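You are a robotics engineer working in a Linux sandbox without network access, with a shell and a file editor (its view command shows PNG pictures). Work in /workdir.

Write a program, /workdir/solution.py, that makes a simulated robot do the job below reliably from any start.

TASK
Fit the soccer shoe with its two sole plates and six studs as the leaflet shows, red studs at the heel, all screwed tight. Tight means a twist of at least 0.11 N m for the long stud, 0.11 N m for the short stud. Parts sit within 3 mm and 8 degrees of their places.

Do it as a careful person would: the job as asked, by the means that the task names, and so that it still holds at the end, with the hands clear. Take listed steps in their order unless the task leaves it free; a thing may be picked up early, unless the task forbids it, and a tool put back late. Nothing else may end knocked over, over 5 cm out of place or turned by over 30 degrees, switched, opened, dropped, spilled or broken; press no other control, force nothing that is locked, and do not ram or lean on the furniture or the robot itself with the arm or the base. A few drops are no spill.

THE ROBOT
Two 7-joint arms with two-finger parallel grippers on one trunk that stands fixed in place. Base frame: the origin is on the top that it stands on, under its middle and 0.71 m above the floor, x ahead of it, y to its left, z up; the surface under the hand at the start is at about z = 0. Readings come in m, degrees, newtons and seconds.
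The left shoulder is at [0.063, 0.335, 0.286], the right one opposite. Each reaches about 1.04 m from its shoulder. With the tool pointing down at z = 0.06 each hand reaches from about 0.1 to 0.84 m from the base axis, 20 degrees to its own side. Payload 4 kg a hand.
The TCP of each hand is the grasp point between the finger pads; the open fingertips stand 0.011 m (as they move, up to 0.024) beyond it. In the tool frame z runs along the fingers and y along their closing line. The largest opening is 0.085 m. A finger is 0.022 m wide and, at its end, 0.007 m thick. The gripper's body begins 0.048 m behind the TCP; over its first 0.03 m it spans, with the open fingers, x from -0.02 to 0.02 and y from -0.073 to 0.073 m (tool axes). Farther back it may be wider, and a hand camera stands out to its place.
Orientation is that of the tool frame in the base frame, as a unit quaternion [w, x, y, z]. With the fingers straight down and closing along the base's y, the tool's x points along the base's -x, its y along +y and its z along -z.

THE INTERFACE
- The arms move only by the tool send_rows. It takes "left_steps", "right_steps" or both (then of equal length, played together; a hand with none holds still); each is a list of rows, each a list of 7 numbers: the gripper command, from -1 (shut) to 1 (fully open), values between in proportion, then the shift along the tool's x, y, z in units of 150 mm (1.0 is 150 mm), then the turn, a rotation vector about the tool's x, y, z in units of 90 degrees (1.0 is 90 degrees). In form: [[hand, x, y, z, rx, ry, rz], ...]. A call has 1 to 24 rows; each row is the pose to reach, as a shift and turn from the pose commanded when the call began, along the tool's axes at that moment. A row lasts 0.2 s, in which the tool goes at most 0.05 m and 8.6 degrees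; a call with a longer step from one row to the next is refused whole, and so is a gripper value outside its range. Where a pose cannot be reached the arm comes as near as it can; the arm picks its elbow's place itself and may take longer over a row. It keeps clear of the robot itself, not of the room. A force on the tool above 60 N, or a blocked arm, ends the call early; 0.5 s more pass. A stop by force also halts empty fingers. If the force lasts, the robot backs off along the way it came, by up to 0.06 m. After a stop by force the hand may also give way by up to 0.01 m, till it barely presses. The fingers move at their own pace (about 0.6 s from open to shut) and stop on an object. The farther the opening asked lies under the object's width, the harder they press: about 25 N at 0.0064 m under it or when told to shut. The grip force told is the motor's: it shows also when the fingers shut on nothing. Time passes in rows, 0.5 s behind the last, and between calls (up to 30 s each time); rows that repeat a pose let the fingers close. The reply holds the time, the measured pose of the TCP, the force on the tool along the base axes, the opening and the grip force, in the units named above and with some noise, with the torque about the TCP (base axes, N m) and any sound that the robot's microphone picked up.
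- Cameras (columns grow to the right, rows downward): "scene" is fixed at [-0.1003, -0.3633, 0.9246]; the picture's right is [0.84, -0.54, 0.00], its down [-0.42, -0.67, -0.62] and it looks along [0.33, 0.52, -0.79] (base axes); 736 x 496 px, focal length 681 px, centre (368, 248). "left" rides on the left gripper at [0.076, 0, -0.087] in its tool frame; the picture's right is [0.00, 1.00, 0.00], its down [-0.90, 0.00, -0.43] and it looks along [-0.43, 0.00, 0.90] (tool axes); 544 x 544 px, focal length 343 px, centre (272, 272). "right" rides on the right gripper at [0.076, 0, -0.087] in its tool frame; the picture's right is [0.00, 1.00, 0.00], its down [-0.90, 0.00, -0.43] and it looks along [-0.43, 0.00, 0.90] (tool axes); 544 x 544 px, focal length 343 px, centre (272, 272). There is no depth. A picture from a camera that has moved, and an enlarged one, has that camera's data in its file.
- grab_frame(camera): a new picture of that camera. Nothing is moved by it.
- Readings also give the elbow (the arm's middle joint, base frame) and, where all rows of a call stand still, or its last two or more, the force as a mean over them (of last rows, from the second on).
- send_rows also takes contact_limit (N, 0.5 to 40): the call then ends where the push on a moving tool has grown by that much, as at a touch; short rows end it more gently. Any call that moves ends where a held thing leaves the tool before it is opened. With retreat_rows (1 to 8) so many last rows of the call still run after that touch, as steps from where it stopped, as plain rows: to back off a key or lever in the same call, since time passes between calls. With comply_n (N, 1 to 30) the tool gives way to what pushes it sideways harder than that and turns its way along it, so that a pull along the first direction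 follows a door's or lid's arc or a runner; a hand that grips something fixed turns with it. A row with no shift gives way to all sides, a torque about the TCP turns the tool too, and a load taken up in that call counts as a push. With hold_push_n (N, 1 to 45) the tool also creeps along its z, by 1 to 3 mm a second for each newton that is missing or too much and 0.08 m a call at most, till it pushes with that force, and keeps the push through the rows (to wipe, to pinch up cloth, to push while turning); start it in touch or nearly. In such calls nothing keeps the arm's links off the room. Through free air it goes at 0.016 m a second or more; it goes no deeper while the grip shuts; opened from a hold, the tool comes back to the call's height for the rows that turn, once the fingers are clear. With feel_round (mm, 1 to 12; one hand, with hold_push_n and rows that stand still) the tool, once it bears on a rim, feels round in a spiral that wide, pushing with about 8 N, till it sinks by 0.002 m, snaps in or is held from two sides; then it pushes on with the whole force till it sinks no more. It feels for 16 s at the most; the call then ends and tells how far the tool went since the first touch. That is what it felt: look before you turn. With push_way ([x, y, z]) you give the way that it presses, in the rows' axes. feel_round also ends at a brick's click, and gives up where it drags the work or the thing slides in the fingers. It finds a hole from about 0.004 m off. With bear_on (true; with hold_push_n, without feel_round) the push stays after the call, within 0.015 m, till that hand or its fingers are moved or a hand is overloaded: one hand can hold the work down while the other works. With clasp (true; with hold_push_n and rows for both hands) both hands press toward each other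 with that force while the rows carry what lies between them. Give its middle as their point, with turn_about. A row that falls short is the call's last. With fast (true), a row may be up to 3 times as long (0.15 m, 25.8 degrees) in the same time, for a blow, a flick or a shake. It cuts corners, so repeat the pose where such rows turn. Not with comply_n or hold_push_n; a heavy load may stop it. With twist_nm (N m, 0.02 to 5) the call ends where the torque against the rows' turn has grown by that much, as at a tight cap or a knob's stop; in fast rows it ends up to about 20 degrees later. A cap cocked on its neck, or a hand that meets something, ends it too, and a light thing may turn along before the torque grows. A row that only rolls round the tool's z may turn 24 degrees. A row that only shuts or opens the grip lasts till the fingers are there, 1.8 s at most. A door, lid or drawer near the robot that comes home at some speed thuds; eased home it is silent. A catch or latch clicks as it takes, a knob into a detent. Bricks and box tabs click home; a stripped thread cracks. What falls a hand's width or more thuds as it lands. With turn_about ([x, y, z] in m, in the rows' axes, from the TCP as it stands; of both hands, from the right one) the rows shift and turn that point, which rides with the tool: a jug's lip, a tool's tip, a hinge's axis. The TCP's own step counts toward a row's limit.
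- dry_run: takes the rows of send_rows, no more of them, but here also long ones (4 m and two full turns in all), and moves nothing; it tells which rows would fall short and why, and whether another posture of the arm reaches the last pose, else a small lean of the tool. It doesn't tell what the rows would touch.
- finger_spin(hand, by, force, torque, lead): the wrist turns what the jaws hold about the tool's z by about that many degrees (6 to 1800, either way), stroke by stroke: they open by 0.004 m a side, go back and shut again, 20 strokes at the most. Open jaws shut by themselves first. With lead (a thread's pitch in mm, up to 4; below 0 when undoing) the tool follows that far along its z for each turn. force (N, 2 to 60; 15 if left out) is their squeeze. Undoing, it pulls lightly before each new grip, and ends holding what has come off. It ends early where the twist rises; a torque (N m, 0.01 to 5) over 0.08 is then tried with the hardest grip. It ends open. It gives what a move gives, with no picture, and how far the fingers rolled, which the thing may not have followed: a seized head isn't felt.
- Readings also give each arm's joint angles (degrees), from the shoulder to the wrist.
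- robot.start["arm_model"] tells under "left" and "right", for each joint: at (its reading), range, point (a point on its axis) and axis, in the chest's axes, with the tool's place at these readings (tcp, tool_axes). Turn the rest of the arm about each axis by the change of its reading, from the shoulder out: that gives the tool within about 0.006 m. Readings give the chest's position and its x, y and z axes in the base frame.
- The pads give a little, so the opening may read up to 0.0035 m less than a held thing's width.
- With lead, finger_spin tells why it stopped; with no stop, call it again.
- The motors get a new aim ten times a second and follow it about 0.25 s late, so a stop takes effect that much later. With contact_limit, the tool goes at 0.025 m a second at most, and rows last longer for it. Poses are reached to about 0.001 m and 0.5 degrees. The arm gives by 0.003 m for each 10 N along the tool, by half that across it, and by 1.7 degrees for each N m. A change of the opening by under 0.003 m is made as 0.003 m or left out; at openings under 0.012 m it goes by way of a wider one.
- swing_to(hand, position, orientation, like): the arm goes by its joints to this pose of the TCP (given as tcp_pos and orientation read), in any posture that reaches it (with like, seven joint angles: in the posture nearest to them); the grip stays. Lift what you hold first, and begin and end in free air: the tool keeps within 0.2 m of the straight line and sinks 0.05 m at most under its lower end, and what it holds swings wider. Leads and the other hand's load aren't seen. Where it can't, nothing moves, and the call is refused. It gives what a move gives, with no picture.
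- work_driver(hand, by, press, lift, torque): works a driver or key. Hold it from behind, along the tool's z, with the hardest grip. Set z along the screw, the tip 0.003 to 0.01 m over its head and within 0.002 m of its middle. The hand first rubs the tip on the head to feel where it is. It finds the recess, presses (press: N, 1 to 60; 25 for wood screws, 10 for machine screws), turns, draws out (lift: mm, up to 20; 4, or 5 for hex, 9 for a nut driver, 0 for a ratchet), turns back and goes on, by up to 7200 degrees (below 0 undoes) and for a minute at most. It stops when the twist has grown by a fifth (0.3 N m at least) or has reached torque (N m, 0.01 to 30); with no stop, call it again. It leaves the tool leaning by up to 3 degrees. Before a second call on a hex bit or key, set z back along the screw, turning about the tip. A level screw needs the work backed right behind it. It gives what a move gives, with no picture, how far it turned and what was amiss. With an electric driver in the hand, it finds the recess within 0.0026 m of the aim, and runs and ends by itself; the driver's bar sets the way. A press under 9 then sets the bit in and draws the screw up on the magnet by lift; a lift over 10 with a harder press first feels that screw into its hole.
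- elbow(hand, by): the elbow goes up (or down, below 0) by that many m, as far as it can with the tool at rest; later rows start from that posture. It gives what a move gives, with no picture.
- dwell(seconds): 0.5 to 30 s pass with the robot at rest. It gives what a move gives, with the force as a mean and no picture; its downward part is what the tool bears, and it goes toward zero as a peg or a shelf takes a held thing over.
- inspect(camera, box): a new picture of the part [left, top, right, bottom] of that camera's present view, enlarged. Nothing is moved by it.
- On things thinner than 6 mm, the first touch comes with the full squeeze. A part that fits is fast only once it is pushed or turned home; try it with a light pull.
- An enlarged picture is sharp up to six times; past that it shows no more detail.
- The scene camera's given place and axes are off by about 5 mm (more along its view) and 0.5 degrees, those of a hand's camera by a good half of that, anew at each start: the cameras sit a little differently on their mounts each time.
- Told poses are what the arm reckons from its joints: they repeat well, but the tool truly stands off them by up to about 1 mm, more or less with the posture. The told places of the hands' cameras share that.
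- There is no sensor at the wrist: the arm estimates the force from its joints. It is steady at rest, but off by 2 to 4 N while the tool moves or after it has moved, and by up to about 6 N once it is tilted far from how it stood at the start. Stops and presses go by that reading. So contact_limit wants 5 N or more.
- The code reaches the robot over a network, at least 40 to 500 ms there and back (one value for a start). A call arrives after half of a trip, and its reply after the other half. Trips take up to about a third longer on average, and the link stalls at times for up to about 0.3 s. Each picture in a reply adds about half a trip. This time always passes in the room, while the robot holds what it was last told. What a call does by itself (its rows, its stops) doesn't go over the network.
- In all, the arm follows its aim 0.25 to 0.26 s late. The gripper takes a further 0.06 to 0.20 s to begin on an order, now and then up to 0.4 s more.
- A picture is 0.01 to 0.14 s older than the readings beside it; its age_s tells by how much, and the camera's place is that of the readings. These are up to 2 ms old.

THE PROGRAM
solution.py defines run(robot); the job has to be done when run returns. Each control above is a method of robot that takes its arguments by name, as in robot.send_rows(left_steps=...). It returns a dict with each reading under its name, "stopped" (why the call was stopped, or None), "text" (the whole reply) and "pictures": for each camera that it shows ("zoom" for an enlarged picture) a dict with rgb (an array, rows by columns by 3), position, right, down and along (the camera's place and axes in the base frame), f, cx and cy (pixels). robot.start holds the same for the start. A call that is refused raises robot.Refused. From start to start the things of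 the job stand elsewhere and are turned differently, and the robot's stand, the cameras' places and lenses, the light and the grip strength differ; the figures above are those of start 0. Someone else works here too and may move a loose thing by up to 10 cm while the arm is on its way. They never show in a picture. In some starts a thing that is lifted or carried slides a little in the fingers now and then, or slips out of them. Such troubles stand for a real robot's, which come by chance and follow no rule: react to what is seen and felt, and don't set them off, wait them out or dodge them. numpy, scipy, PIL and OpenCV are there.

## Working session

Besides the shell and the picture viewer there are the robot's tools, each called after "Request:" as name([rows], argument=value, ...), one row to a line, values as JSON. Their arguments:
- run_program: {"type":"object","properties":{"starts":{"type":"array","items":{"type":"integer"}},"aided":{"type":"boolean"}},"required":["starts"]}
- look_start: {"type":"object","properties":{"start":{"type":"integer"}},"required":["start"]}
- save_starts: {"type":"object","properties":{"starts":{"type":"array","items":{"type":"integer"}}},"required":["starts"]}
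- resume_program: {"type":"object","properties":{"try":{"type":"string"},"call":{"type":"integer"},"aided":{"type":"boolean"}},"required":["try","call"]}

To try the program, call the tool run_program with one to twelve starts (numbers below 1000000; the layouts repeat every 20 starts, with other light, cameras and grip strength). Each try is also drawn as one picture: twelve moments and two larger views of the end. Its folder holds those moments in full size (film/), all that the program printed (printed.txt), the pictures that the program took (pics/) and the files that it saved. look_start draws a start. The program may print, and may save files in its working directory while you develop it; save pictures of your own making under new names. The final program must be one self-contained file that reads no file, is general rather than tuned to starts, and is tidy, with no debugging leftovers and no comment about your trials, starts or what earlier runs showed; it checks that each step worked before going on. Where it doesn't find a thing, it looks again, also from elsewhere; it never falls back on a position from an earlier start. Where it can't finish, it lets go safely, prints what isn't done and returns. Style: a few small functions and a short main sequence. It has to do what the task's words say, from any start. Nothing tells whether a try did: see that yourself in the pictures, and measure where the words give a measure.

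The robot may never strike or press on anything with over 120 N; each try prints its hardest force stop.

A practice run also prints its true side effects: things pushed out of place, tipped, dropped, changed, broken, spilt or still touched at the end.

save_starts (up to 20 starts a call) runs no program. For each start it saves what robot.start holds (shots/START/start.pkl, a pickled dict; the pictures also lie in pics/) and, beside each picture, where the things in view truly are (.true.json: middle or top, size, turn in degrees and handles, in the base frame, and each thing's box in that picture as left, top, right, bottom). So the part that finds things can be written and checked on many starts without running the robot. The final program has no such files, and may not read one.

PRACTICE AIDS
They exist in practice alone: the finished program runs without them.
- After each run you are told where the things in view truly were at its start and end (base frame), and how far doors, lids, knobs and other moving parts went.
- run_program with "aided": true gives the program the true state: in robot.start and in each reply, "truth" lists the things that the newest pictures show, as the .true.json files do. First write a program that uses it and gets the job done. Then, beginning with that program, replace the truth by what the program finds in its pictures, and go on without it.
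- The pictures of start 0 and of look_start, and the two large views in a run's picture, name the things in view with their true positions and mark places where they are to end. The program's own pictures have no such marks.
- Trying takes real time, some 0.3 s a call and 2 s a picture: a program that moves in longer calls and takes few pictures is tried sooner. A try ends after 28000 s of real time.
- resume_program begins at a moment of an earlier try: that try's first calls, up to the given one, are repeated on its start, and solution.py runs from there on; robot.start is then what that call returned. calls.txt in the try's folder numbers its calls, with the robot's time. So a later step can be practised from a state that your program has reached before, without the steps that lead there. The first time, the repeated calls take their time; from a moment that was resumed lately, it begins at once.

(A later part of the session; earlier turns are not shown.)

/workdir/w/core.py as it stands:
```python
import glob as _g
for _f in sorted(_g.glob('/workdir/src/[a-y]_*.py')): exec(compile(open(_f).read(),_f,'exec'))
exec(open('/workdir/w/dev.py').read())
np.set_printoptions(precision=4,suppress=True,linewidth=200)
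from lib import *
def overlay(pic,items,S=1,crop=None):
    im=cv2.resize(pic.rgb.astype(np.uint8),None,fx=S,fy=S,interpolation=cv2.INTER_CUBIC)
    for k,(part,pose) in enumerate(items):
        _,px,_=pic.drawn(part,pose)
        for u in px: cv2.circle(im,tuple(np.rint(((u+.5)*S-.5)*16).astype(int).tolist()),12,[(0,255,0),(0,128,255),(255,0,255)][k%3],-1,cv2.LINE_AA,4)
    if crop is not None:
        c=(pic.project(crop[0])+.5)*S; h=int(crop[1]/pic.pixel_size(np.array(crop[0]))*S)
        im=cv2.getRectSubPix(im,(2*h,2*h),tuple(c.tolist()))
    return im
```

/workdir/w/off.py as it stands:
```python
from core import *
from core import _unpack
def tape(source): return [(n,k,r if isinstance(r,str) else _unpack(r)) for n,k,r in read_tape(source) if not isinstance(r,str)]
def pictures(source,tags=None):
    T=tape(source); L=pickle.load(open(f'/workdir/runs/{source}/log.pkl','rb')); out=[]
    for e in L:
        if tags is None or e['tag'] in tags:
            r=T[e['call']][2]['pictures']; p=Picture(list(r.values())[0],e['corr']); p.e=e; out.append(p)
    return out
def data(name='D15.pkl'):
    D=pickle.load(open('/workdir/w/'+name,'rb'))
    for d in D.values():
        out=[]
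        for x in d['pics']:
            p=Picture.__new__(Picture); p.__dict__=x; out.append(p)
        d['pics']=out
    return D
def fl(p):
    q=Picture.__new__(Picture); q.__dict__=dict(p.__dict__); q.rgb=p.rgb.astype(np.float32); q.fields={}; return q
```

View /workdir/w/a.png

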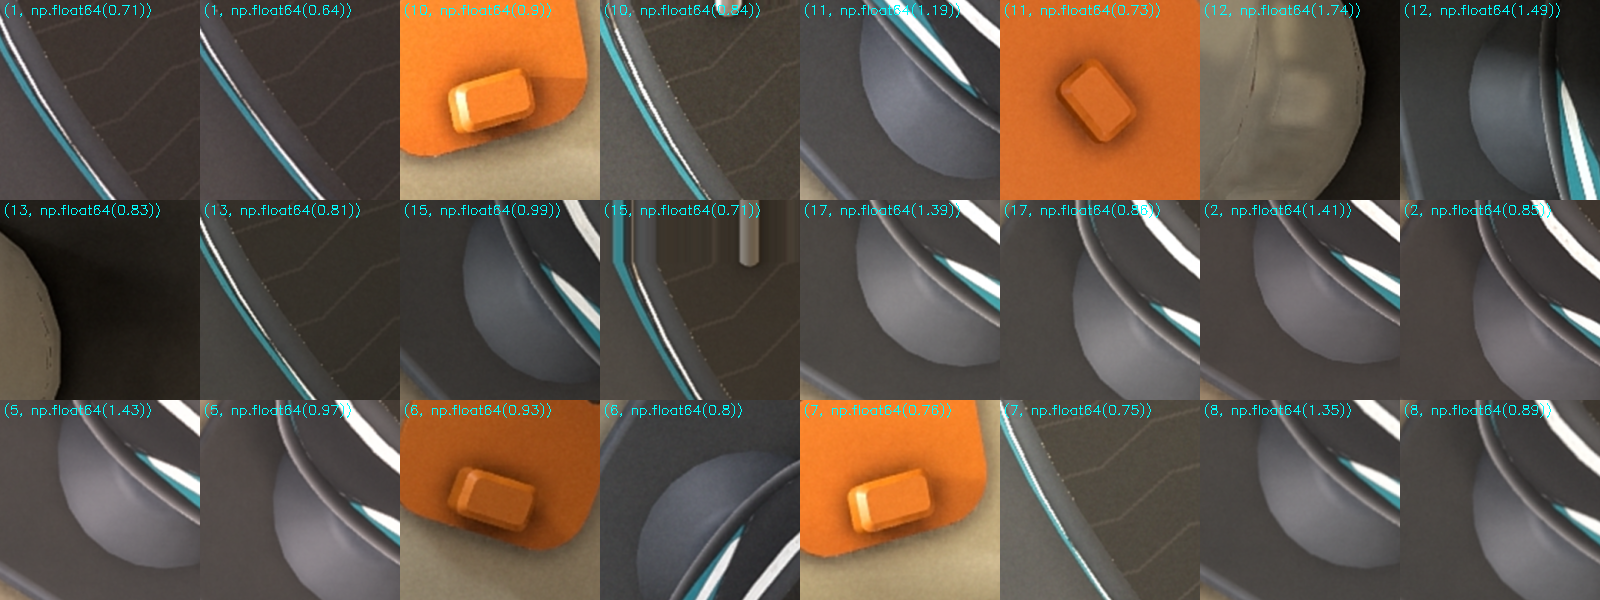

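```bash
cd /workdir && ls . src w runs | head -150 && wc -l src/*.py w/dev.py w/core.py w/off.py w/lib.py
```

```text
.:
__pycache__
pics
runs
shots
solution.py
src
start0
w

runs:
002_start11
003_start0
004_start19
005_start19
006_start0
007_start0
007_start9
008_start0
008_start9
009_start0
010_start0
010_start19
011_start0
012_start0
013_start0
014_start0
015_start1
015_start10
015_start11
015_start12
015_start13
015_start15
015_start17
015_start2
015_start5
015_start6
015_start7
015_start8

src:
a_geom.py
b_parts.py
c_vision.py
c_wfind.py
c_xstud.py
d_arm.py
e_room.py
f_job.py

w:
C19.pkl
D15.pkl
R0.pkl
R1.pkl
a.png
b.png
base.py
core.py
dev.py
e1.py
e2.py
e3.py
e4.py
lib.py
meas.py
meas2.py
mk.sh
o0.txt
o0110.009.png
o0110.02.png
o0170.009.png
o0170.02.png
o1.txt
off.py
prep.py
sc0.png
sc1.png
sc2.png
sc3.png
sc4.png
t1.py
t2.py
t3.py
t4.py
t5.py
t6.py
t7.py
t8.py
t9.py
   64 src/a_geom.py
  108 src/b_parts.py
  135 src/c_vision.py
   82 src/c_wfind.py
   34 src/c_xstud.py
  181 src/d_arm.py
   43 src/e_room.py
  205 src/f_job.py
   65 w/dev.py
   14 w/core.py
   19 w/off.py
   29 w/lib.py
  979 total
```

```bash
cd /workdir && cat src/a_geom.py src/b_parts.py src/c_vision.py
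```

```text
"""Fit the soccer shoe with its two sole plates and six studs, in the leaflet's order.

Everything is found with the hand cameras, by laying outlines of the known parts over the edges
in the pictures. Poses are 4 x 4 matrices in the base frame; lengths are in m, angles in degrees.
"""
import itertools

import cv2
import numpy as np
from scipy.ndimage import map_coordinates, maximum_filter
from scipy.optimize import least_squares
from scipy.signal import fftconvolve
from scipy.spatial.transform import Rotation

MM = 0.001
X, Y, Z = np.eye(3)


# ---------------------------------------------------------------- poses

def frame(at=(0, 0, 0), turn=(0, 0, 0)):
    """The pose at a point, turned by a rotation vector in degrees."""
    pose = np.eye(4)
    pose[:3, :3] = Rotation.from_rotvec(np.asarray(turn, float), degrees=True).as_matrix()
    pose[:3, 3] = at
    return pose


def inverse(pose):
    return np.linalg.inv(pose)


def apply(pose, points):
    return np.asarray(points) @ pose[:3, :3].T + pose[:3, 3]


def turn_of(pose):
    return Rotation.from_matrix(pose[:3, :3]).as_rotvec(degrees=True)


def raised(pose, by):
    return frame(Z * by) @ pose


def heading(vector):
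    return np.degrees(np.arctan2(vector[1], vector[0]))


def tilt_of(pose):
    return np.degrees(np.arccos(np.clip(pose[2, 2], -1, 1)))


def wrap(angle):
    return (angle + 180) % 360 - 180


def norm(vector):
    return np.linalg.norm(vector, axis=-1)


def tool_pose(at, yaw, lean=0.0):
    """Fingers down with the camera looking toward yaw; lean swings the fingers that way too."""
    return frame(at, Z * yaw) @ frame(turn=Y * (180 - lean))


# ---------------------------------------------------------------- the parts

class Turned:
    """A turned part, given by its rings (radius, height, whether the ring shows as an edge)."""

    def __init__(self, rings, bore=0.0):
        self.radii, self.heights = np.array(rings, float)[:, :2].T * MM
        self.sharp = [ring[2] for ring in rings]
        self.bore = bore * MM
        sides = np.column_stack([np.diff(self.heights), -np.diff(self.radii)])
        self.normals = np.vstack([[0, -1], sides / norm(sides)[:, None], [0, 1]])

    def depth(self, tilt):
        """How far the part reaches below its origin when its axis is tilted by this much."""
        return (self.radii * np.sin(np.radians(tilt)) - self.heights * np.cos(np.radians(tilt))).max()

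    def outline(self, eye):
        """Points and tangents of the edges that show from the eye, all in the part's frame."""
        spacing = self.radii.max() / 8
        points, tangents = [], []
        rings = [(r, h, self.normals[i:i + 2], sharp)
                 for i, (r, h, sharp) in enumerate(zip(self.radii, self.heights, self.sharp))]
        if self.bore:
            rings.append((self.bore, self.heights[0], self.normals[[0, 0]], True))
        for radius, height, normals, sharp in rings:
            out = circle(int(2 * np.pi * radius / spacing))
            facing = np.outer(out @ eye - radius, normals[:, 0]) + (eye[2] - height) * normals[:, 1] > 0
            out = out[facing.any(1) if sharp else facing.sum(1) == 1]
            points.append(out * radius + Z * height)
            tangents.append(np.cross(Z, out))
        for i, (across, up) in enumerate(self.normals[1:-1]):
            cosine = (self.radii[i] + up / across * (self.heights[i] - eye[2])) / (norm(eye[:2]) + 1e-9)
            for side in (-1, 1) if abs(cosine) < 1 else ():
                angle = np.arctan2(eye[1], eye[0]) + side * np.arccos(cosine)
                ends = np.outer(self.radii[i:i + 2], [np.cos(angle), np.sin(angle), 0])
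                ends[:, 2] = self.heights[i:i + 2]
                line = ends[1] - ends[0]
                seen = norm(np.cross(line, eye)) / norm(eye)
                shares = (np.arange(round(seen / spacing)) + 0.5) * spacing / max(seen, spacing)
                points.append(ends[0] + np.outer(shares, line))
                tangents.append(np.tile(line / norm(line), (len(shares), 1)))
        return np.vstack(points), np.vstack(tangents)


class Posts:
    """Threaded posts of the sole, in the shoe's frame: x toward the toe, z up from the sole."""

    def __init__(self, places):
        self.places = places

    def outline(self, eye):
        each = [POST.outline(eye - place) for place in self.places]
        return (np.vstack([points + place for (points, _), place in zip(each, self.places)]),
                np.vstack([tangents for _, tangents in each]))


class Slab:
    """A flat part with round corners and holes, in its own frame: z up from its underside."""

    def __init__(self, size, thickness, corner, holes=()):
        self.size, self.thickness, corner = np.array(size) * MM, thickness, corner * MM
        out = circle(48 if corner else 0, 0.5)
        rims, outward = [np.sign(out) * [*(self.size / 2 - corner), 0] + out * corner], [out]
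        for axis, sign in itertools.product((0, 1), (-1, 1)):
            way, along = np.eye(3)[axis] * sign, np.eye(3)[1 - axis]
            steps = np.linspace(-1, 1, 20 + size[1 - axis] // 20) * (self.size[1 - axis] / 2 - corner)
            rims.append(way * self.size[axis] / 2 + np.outer(steps, along))
            outward.append(np.tile(way, (len(steps), 1)))
        for hole in holes:
            rims.append(np.array([*hole, 0]) * MM + circle(20) * HOLE_RADIUS)
            outward.append(-circle(20))
        self.rim, self.outward = np.vstack(rims), np.vstack(outward)

    def outline(self, eye):
        """Where the slab's colour ends: a wall that faces the eye ends at its lower edge."""
        hidden = ((eye - self.rim) * self.outward).sum(1) < 0
        upper = hidden == (eye[2] > 0)
        return self.rim + np.outer(upper, Z * self.thickness), np.cross(Z, self.outward)


class Plate(Slab):
    """An orange sole plate with a lug to hold it by; its x points toward the toe."""

    def __init__(self, name, size, holes, lug, lug_size, seat):
        super().__init__(size, PLATE_THICKNESS, 14, holes)
        self.name, self.lug, self.lug_size = name, X * lug * MM, np.array(lug_size) * MM
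        self.seat = frame(X * seat * MM)


def circle(count, phase=0.0):
    angles = (np.arange(count) + phase) * 2 * np.pi / count
    return np.column_stack([np.cos(angles), np.sin(angles), np.zeros(count)])


BOARD_TOP, SOLE_TOP = 6 * MM, 156 * MM
PLATE_THICKNESS, HOLE_RADIUS = 4 * MM, 3 * MM
BOARD = Slab((560, 250), BOARD_TOP, 0)
POST = Turned([(2.5, 0, True), (2.5, 8.5, False), (1.5, 10, True)])
POST_PLACES = np.array([(x, y * side, 0) for x, y in ((-112, 20), (4, 24), (64, 31)) for side in (-1, 1)]) * MM
ALL_POSTS = Posts(POST_PLACES)
HEEL_PLATE = Plate('heel plate', (70, 62), [(-14, -20), (-14, 20)], 24, (14, 22), -98)
FOREFOOT_PLATE = Plate('forefoot plate', (92, 84), [(-30, -24), (-30, 24), (30, -31), (30, 31)], 0, (22, 14), 34)
# A stud's frame has its origin on the axis, in the middle of the twelve-sided waist.
RED_STUD = Turned([(8.9, -5, True), (8.9, 5, False), (7.0, 10, False), (3.8, 14, True)], bore=3.2)
GREY_STUD = Turned([(8.9, -5, True), (8.9, 5, True), (3.8, 9, True)], bore=3.2)

STUD_WIDTH = 17.6 * MM

# ---------------------------------------------------------------- pictures

BENCH = (0.0, 0.55, -0.5, 0.55)


class Picture:
    """A picture with its camera; correction is the true camera in the frame of the told one."""

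    def __init__(self, data, correction):
        self.rgb = np.asarray(data['rgb'], np.float32)
        self.told = np.eye(4)
        self.told[:3] = np.column_stack([data[key] for key in ('right', 'down', 'along', 'position')])
        self.focal, self.centre = float(data['f']), np.array([data['cx'], data['cy']], float) - 0.5
        self.camera = self.told @ correction
        self.fields = {}

    @property
    def eye(self):
        return self.camera[:3, 3]

    def project(self, points, camera=None):
        seen = apply(inverse(self.camera if camera is None else camera), points)
        return seen[..., :2] / np.maximum(seen[..., 2:], 1e-3) * self.focal + self.centre

    def on_level(self, pixels, height):
        """Where the rays through these pixels meet the level at this height."""
        flat = (np.asarray(pixels, float) - self.centre) / self.focal
        rays = flat @ self.camera[:3, :2].T + self.camera[:3, 2]
        return self.eye + rays * (height - self.eye[2]) / rays[..., 2:]

    def level_map(self, image, height, step):
        """An image of this picture laid flat on the bench at this height: the map and its points."""
        grid = np.mgrid[BENCH[0]:BENCH[1]:step, BENCH[2]:BENCH[3]:step, height:height + 1]
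        points = np.moveaxis(grid[..., 0], 0, -1)
        pixels = self.project(points).astype(np.float32)
        return cv2.remap(image, pixels, None, cv2.INTER_LINEAR, borderValue=0), points

    def pixel_size(self, point):
        return apply(inverse(self.camera), point)[2] / self.focal

    def orangeness(self):
        soft = cv2.GaussianBlur(self.rgb, (0, 0), 0.8) + 6
        return np.log(soft[..., 0] / soft[..., 1])

    def edges(self, orange=False):
        """Edges as complex numbers: the strength 0 to 1 whatever the light, the angle doubled."""
        if orange not in self.fields:
            layers = self.orangeness()[..., None] if orange else np.log(self.rgb + 12)
            layers = cv2.GaussianBlur(layers, (0, 0), 1.0).reshape(layers.shape)
            down, across = np.gradient(layers, axis=(0, 1))
            energy = (across ** 2 + down ** 2).sum(2)
            level = energy + cv2.GaussianBlur(energy, (0, 0), 3) + 4 * np.median(energy) + 1e-7
            self.fields[orange] = (((across + 1j * down) ** 2).sum(2) / level).astype(np.complex64)
        return self.fields[orange]

    def drawn(self, part, pose):
        """The part's outline in this picture: its points, their pixels and their unit normals."""
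        points, tangents = part.outline(apply(inverse(pose), self.eye))
        pixels = self.project(apply(pose, points))
        step = self.project(apply(pose, points + tangents * 1e-4)) - pixels
        normals = step[:, ::-1] * [-1, 1] / (norm(step)[:, None] + 1e-12)
        return points, pixels, normals

    def support(self, part, pixels, normals):
        """How well an edge with these normals runs through these pixels, from -1 to 1."""
        field = self.edges(isinstance(part, Plate))
        found = map_coordinates(field, np.moveaxis(pixels[..., ::-1], -1, 0), order=1)
        return (found * (normals[..., 0] - 1j * normals[..., 1]) ** 2).real

    def scores(self, part, pose, places, blur):
        """The outline's support summed up, for the part moved to each of these nearby places."""
        _, pixels, normals = self.drawn(part, pose)
        shifts = self.project(places) - self.project(pose[:3, 3])
        reach = int(np.abs(shifts).max()) + 2
        field = np.pad(self.edges(isinstance(part, Plate)), reach)
        total = np.zeros((2 * reach + 1, 2 * reach + 1), np.complex64)
        weights = ((normals[:, 0] - 1j * normals[:, 1]) ** 2).astype(np.complex64)
        for (u, v), weight in zip(np.rint(pixels).astype(int), weights):
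            if 0 <= u < self.rgb.shape[1] and 0 <= v < self.rgb.shape[0]:
                total += weight * field[v:v + 2 * reach + 1, u:u + 2 * reach + 1]
        total = cv2.GaussianBlur(np.ascontiguousarray(total.real), (0, 0), blur / self.pixel_size(pose[:3, 3]))
        return map_coordinates(total, np.moveaxis(shifts[..., ::-1] + reach, -1, 0), order=1)


def edge_matches(picture, part, pose, reach):
    """For each outline point the best edge within reach: point, edge pixel, normal and strength."""
    points, pixels, normals = picture.drawn(part, pose)
    span = max(reach / picture.pixel_size(apply(pose, points.mean(0))), 1.5)
    steps = np.linspace(-span, span, 2 * int(2 * span) + 1)
    line = pixels[:, None] + steps[:, None] * normals[:, None]
    support = picture.support(part, line, normals[:, None])
    best = np.clip((support * (1 - 0.4 * (steps / span) ** 2)).argmax(1), 1, len(steps) - 2)
    before, at, after = (support[np.arange(len(best)), best + k] for k in (-1, 0, 1))
    between = np.clip((before - after) / (2 * np.minimum(before - 2 * at + after, -1e-6)), -1, 1)
    offsets = steps[best] + between * (steps[1] - steps[0])
    good = at > 0.25
    return points[good], (pixels + offsets[:, None] * normals)[good], normals[good], at[good]


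def track(part, pose, pictures, slack, reach=1.5 * MM):
    """Pull a part's pose onto the edges; slack is its play along (mm) and about its own axes."""
    start, values = pose, np.zeros(6)

    def placed(values):
        return start @ frame(values[:3] * slack[:3] * MM, values[3:] * slack[3:])

    def misfit(values, matches, scale):
        now, errors = placed(values), [values]
        for picture, (points, pixels, normals, strength) in zip(pictures, matches):
            off = ((picture.project(apply(now, points)) - pixels) * normals).sum(1)
            off *= picture.pixel_size(start[:3, 3]) / scale
            errors.append(strength * np.sign(off) * np.sqrt(np.log1p(off ** 2)))
        return np.concatenate(errors)

    for share in (1, 0.7, 0.45, 0.3):
        matches = [edge_matches(picture, part, pose, reach * share) for picture in pictures]
        values = least_squares(misfit, values, args=(matches, max(reach * share / 3, 0.15 * MM)), max_nfev=8).x
        pose = placed(values)
    return pose


def search(part, pose, pictures, radius, axes=(X, Y), step=0.4 * MM):
    """The part shifted along these axes to where its outline has most support, and that support."""
    steps = np.arange(-radius, radius + step / 2, step)
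    places = pose[:3, 3] + np.array(list(itertools.product(steps, repeat=len(axes)))) @ np.array(axes)
    scores = sum(picture.scores(part, pose, places, step) for picture in pictures)
    return frame(places[scores.argmax()] - pose[:3, 3]) @ pose, scores.max()


def agreement(part, pose, pictures, reach=0.3 * MM):
    """The share of the part's outline that lies on edges in the pictures."""
    found = sum(len(edge_matches(picture, part, pose, reach)[0]) for picture in pictures)
    return found / sum(len(picture.drawn(part, pose)[0]) for picture in pictures)
```

```bash
cd /workdir && cat src/c_wfind.py src/c_xstud.py src/d_arm.py
```

```text
# ---------------------------------------------------------------- finding the parts

def bright_spots(picture):
    """Places at the posts' height where the picture shows something small and bright on dark."""
    grey = np.log(picture.rgb.mean(2) + 12)
    flat, points = picture.level_map(grey, SOLE_TOP + 5 * MM, MM)
    around = cv2.medianBlur(np.uint8(flat * 40), 21) / 40
    excess = cv2.GaussianBlur(flat - around, (0, 0), 2)
    rough = cv2.filter2D(np.abs(flat - around), -1, ring_kernel(8, 11))
    strength = excess - 2 * rough
    peaks = np.argwhere((strength == maximum_filter(strength, 11)) & (strength > 0.08))
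    peaks = peaks[np.argsort(-strength[tuple(peaks.T)])[:40]]
    return points[tuple(peaks.T)]


def ring_kernel(inner, outer):
    distance = np.hypot(*np.mgrid[-outer:outer + 1, -outer:outer + 1])
    kernel = (distance >= inner) & (distance <= outer)
    return kernel / kernel.sum()


def find_shoe(picture):
    """The shoe's pose from the pattern of its six posts, or None."""
    spots = bright_spots(picture) @ [1, 1j, 0]
    pattern = POST_PLACES @ [1, 1j, 0]
    best, pose = 2.5 * MM, None
    for (i, j), (a, b) in itertools.product(((0, 5), (1, 4)), itertools.permutations(spots, 2)):
        turn = (b - a) / (pattern[j] - pattern[i])
        if abs(abs(turn) - 1) < 0.07:
            origin = a - turn * pattern[i]
            misses = np.sort(np.abs((origin + turn * pattern)[:, None] - spots).min(1))
            miss = np.minimum(misses, 5 * MM)[2:].mean()
            if miss < best:
                best, pose = miss, frame([origin.real, origin.imag, SOLE_TOP], Z * np.angle(turn, deg=True))
    if pose is None:
        return None
    pose = track(ALL_POSTS, pose, [picture], (3, 3, 6, 0.5, 0.5, 2), 4 * MM)
    pose = track(ALL_POSTS, pose, [picture], (3, 3, 6, 0.5, 0.5, 2), 1.5 * MM)
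    return pose if agreement(ALL_POSTS, pose, [picture]) > 0.45 else None


def solve_camera(pictures, poses):
    """The camera's correction and the one shoe pose that explain the posts in all these views."""
    marks = POST_PLACES + Z * 5 * MM
    seen = [picture.project(apply(pose, marks)) for picture, pose in zip(pictures, poses)]

    def placed(values):
        return (frame(values[:3] * 4 * MM, values[3:6] * 0.3),
                frame([*(poses[0][:2, 3] + values[6:8] * 20 * MM), SOLE_TOP + values[8] * MM],
                      Z * (heading(poses[0][:3, 0]) + values[9] * 5)))

    def misfit(values):
        correction, shoe = placed(values)
        return np.concatenate([values] + [
            (picture.project(apply(shoe, marks), picture.told @ correction) - pixels).ravel()
            * picture.pixel_size(shoe[:3, 3]) / (0.3 * MM) for picture, pixels in zip(pictures, seen)])

    return placed(least_squares(misfit, np.zeros(10), loss='soft_l1').x)


def find_plate(plate, picture, wanted):
    """The pose of a plate that lies on the bench at a wanted place, or None."""
    flat, points = picture.level_map(picture.orangeness(), BOARD_TOP + PLATE_THICKNESS, MM)
    guesses = []
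    for level in np.arange(0.25, 1.5, 0.08):
        contours, _ = cv2.findContours(np.uint8(flat > level), cv2.RETR_LIST, cv2.CHAIN_APPROX_SIMPLE)
        for contour in contours:
            (column, row), sides, angle = cv2.minAreaRect(contour)
            at = points[int(row), int(column)] - Z * PLATE_THICKNESS if min(sides) > 40 else None
            if (at is not None and np.abs(np.sort(sides)[::-1] * MM - plate.size).max() < 6 * MM and wanted(at)
                    and all(norm(at - known) > 3 * MM for known, _ in guesses)):
                guesses.append((at, -angle))
    best, found = 0.75, None
    for (at, angle), quarter in itertools.product(guesses, range(4)):
        pose = search(plate, frame(at, Z * (angle + 90 * quarter)), [picture], 4 * MM, step=0.8 * MM)[0]
        pose = track(plate, pose, [picture], (2, 2, 2, 0.1, 0.1, 3), 3 * MM)
        share = agreement(plate, pose, [picture])
        if share > best:
            best, found = share, pose
    return found



def find_board(pictures, shoe):
    """The pose of the work board, which lies under the shoe and along it."""
    guesses = [search(BOARD, frame(shoe[:3, 3] * [1, 1, 0] - X * 0.04, Z * (heading(shoe[:3, 0]) + turn)),
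                      pictures, 0.06, step=2 * MM) for turn in np.arange(-12, 12.1, 1.5)]
    pose = max(guesses, key=lambda guess: guess[1])[0]
    for reach in (8 * MM, 3 * MM):
        pose = track(BOARD, pose, pictures, (8, 8, 0.01, 0.001, 0.001, 1), reach)
    return pose


def round_things(picture, level):
    """Places at this level where edges run all round a middle, as at a stud, with their strengths."""
    middle = picture.on_level((np.array(picture.rgb.shape[1::-1]) - 1) / 2, level)
    radius = STUD_WIDTH / 2 / picture.pixel_size(middle)
    down, across = np.mgrid[-int(1.3 * radius):int(1.3 * radius) + 1, -int(1.3 * radius):int(1.3 * radius) + 1]
    out = (across + 1j * down + 1e-6) / radius
    band = np.exp(-((np.abs(out) - 0.95) / 0.3) ** 4) / radius / 2 / np.pi
    field = picture.edges()

    def gather(kernel):
        return fftconvolve(field, kernel[::-1, ::-1], 'same')

    facing = np.abs(out) ** 2 / out ** 2
    halves = [gather(band * facing * (1 + np.cos(np.angle(out) - angle))).real for angle in np.arange(8) * np.pi / 4]
    strength = cv2.GaussianBlur(np.min(halves, 0) - 0.5 * np.abs(gather(band)), (0, 0), 1.5)
    rows, columns = np.nonzero((strength == maximum_filter(strength, int(2 * radius))) & (strength > 0.15))
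    return zip(picture.on_level(np.column_stack([columns, rows]), level), strength[rows, columns])


def redness(picture, point):
    pixels = picture.project(point + np.vstack([circle(12) * 2 * MM, circle(24) * 5 * MM]))
    return np.median(map_coordinates(picture.orangeness(), pixels.T[::-1], order=1))

# ---------------------------------------------------------------- the arms

CLEAR_HEIGHT = 0.24
FULL_OPENING = 0.085
SWIVELS = np.array([0, -12, 12, -24, 24, -36, 36])


class Setback(Exception):
    """A step didn't work out."""


def fingertips(opening):
    """How far the fingertips stand beyond the TCP at this opening."""
    return np.sqrt(57.15 ** 2 - (opening / MM / 2 - 5.1) ** 2) * MM - 32.9 * MM


def yaw_of(tool):
    return heading(tool[:3, 1]) - 90


def lean_of(tool):
    return np.degrees(np.arctan2(-tool[2, 0], -tool[2, 2]))


def ball_joint(turns, small):
    """The roll, pitch and roll angles that give these turns, one of the rolls being kept small."""
    matrix = turns.as_matrix()
    first = np.arctan2(matrix[:, 1, 2], matrix[:, 0, 2] + 1e-9)
    rest = (Rotation.from_rotvec(np.outer(-first, Z)) * turns).as_matrix()
    angles = np.degrees([first, np.arctan2(rest[:, 0, 2], rest[:, 2, 2]), np.arctan2(rest[:, 1, 0], rest[:, 1, 1])]).T
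    return np.where(np.abs(angles[:, [small]]) > 100, angles * [1, -1, 1] + [180, 0, 180], angles)


def aloft(tool):
    return raised(tool, max(CLEAR_HEIGHT - tool[2, 3], 0))


class Arm:
    def __init__(self, robot, side):
        self.robot, self.side = robot, side
        self.reply = robot.start
        self.grip = 1.0
        model = robot.start['arm_model'][side]
        joints = np.array([*model['point'][1::2], model['tcp']]) + robot.start['chest position']
        self.shoulder, self.links, self.ranges = joints[0], norm(np.diff(joints, axis=0)), np.array(model['range'])
        mirror = -np.sign(model['axis'][0][2])
        self.senses = np.array([-mirror, 1, mirror, 1, mirror, 1, mirror])
        self.correction = np.eye(4)
        first = Picture(robot.start['pictures'][side], self.correction)
        self.mount, self.focal, self.width = inverse(self.pose) @ first.told, first.focal, first.rgb.shape[1]

    def reading(self, name):
        return np.array(self.reply[f'{self.side}_{name}'])

    @property
    def pose(self):
        pose = frame(self.reading('tcp_pos'))
        pose[:3, :3] = Rotation.from_quat(np.roll(self.reading('orientation'), -1)).as_matrix()
        return pose

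    @property
    def opening(self):
        return float(self.reading('gripper_width'))

    def aim_opening(self, opening):
        """The opening that the next moves ask for."""
        self.grip = float(np.clip(2 * opening / FULL_OPENING - 1, -1, 1))

    def rows(self, poses):
        steps = [inverse(self.pose) @ pose for pose in poses]
        return {f'{self.side}_steps': [[float(v) for v in (self.grip, *step[:3, 3] / 0.15, *turn_of(step) / 90)]
                                       for step in steps]}

    def send(self, poses, **options):
        self.reply = self.robot.send_rows(**self.rows(poses), **options)
        return self.reply['stopped']

    def move(self, *goals, step=0.045, **options):
        """Go straight from goal to goal. Returns why the robot stopped early, if it did."""
        poses, last = [], self.pose
        for goal in goals:
            shift, turn = (inverse(last) @ goal)[:3, 3], turn_of(inverse(last) @ goal)
            count = int(max(norm(shift) / step, norm(turn) / 8.2)) + 1
            poses += [frame(apply(last, shift * k / count) - last[:3, 3]) @ last @ frame(turn=turn * k / count)
                      for k in range(1, count + 1)]
            last = goal
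        for first in range(0, len(poses), 24):
            if self.send(poses[first:first + 24], **options):
                break
        return self.reply['stopped']

    def set_opening(self, opening):
        self.aim_opening(opening)
        if abs(opening - self.opening) > 2 * MM:
            self.send([self.pose])

    def rest(self, seconds=0.5):
        self.reply = self.robot.dwell(seconds=seconds)

    def postures(self, pose):
        """Joint angles for this pose, near enough to plan with; one row for each of SWIVELS."""
        upper, lower, hand = self.links
        wrist = apply(pose, -Z * hand) - self.shoulder
        bend = np.arccos(np.clip((wrist @ wrist - upper ** 2 - lower ** 2) / (2 * upper * lower), -1, 1))
        lift = np.arccos(wrist[2] / norm(wrist)) - np.arctan2(lower * np.sin(bend), upper + lower * np.cos(bend))
        arm = (Rotation.from_rotvec(np.outer(SWIVELS, wrist / norm(wrist)), degrees=True)
               * Rotation.from_euler('ZY', [np.radians(heading(wrist)), lift]))
        hand = (arm * Rotation.from_euler('Y', bend)).inv() * Rotation.from_matrix(pose[:3, :3])
        angles = np.column_stack([ball_joint(arm, 2), np.full(len(SWIVELS), np.degrees(bend)), ball_joint(hand, 0)])
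        return wrap((angles + [0, 0, 0, 0, 0, 0, 180]) * self.senses)

    def posture(self, pose):
        """The easiest posture for this pose, and its strain: 1 where a joint is at its end."""
        postures = self.postures(pose)
        strains = np.abs((postures - self.ranges.mean(1)) / np.ptp(self.ranges, axis=1) * 2).max(1)
        best = (np.maximum(strains, 0.84) + np.abs(SWIVELS) / 250).argmin()
        return postures[best], strains[best]

    def reaches(self, pose):
        angles, strain = self.posture(pose)
        return strain < 0.95 and angles[3] > 20

    def yaw_at(self, point, wrist_turn=0.0):
        """The hand's yaw over this point that has the last joint turned so far from its middle."""
        return heading(point - self.shoulder) + 180 - wrist_turn * self.senses[6]

    @property
    def wrist_turn(self):
        return self.reading('joint angles')[6]

    def can_go(self, goal):
        """Whether the robot itself finds the straight way to the goal within reach."""
        return 'fall short' not in self.robot.dry_run(**self.rows([goal]))['text']

    def swing(self, goal):
        """To a pose in free air, by the joints, which also brings the elbow back on top."""
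        self.reply = self.robot.swing_to(
            hand=self.side, position=goal[:3, 3].tolist(), like=self.posture(goal)[0].tolist(),
            orientation=np.roll(Rotation.from_matrix(goal[:3, :3]).as_quat(), 1).tolist())

    def travel(self, goal):
        """Up, across and down to the goal."""
        try:
            if self.pose[2, 3] < CLEAR_HEIGHT - 0.01:
                self.move(aloft(self.pose))
            self.swing(aloft(goal))
        except self.robot.Refused as refusal:
            raise Setback(f'the {self.side} hand found no way to {goal[:3, 3].round(2)}') from refusal
        if goal[2, 3] < CLEAR_HEIGHT and self.can_go(goal):
            self.move(goal)
        if norm((self.pose - goal)[:3, 3]) > 8 * MM or norm(turn_of(inverse(goal) @ self.pose)) > 4:
            raise Setback(f'the {self.side} hand did not get to {goal[:3, 3].round(2)}')

    def park(self):
        """Out to the arm's own side, where it leaves the bench and the view free."""
        at = np.array([*self.shoulder[:2] + [0.26, 0.2 * np.sign(self.shoulder[1])], 0.33])
        if norm(self.pose[:3, 3] - at) > 0.02:
            self.travel(tool_pose(at, self.yaw_at(at, np.clip(self.wrist_turn, -100, 100))))

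    def viewpoint(self, target, yaw, lean, distance):
        """The pose that has the target this far off in the free upper part of the picture."""
        pose = tool_pose((0, 0, 0), yaw, lean)
        return frame(target - apply(pose @ self.mount, np.array([0, -0.2, 0.98]) * distance)) @ pose

    def look(self, points=None, margin=0.0):
        """A picture from this hand, enlarged round the points if there are any."""
        if points is None:
            return Picture(self.robot.grab_frame(camera=self.side)['pictures'][self.side], self.correction)
        seen = apply(inverse(self.pose @ self.mount @ self.correction), np.atleast_2d(points))
        pixels = seen[:, :2] / seen[:, 2:] * self.focal + self.width / 2
        size = np.ptp(pixels, axis=0).max() + 2 * margin * self.focal / seen[:, 2].min()
        size = int(np.clip(size, self.width / 6 + 1, self.width))
        left, top = (int(v) for v in np.clip((pixels.min(0) + pixels.max(0) - size) / 2, 0, self.width - size))
        reply = self.robot.inspect(camera=self.side, box=[left, top, left + size, top + size])
        return Picture(reply['pictures']['zoom'], self.correction)

    def pose_in(self, picture):
        """Where the tool stood when this picture was taken."""
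        return picture.told @ inverse(self.mount)
```

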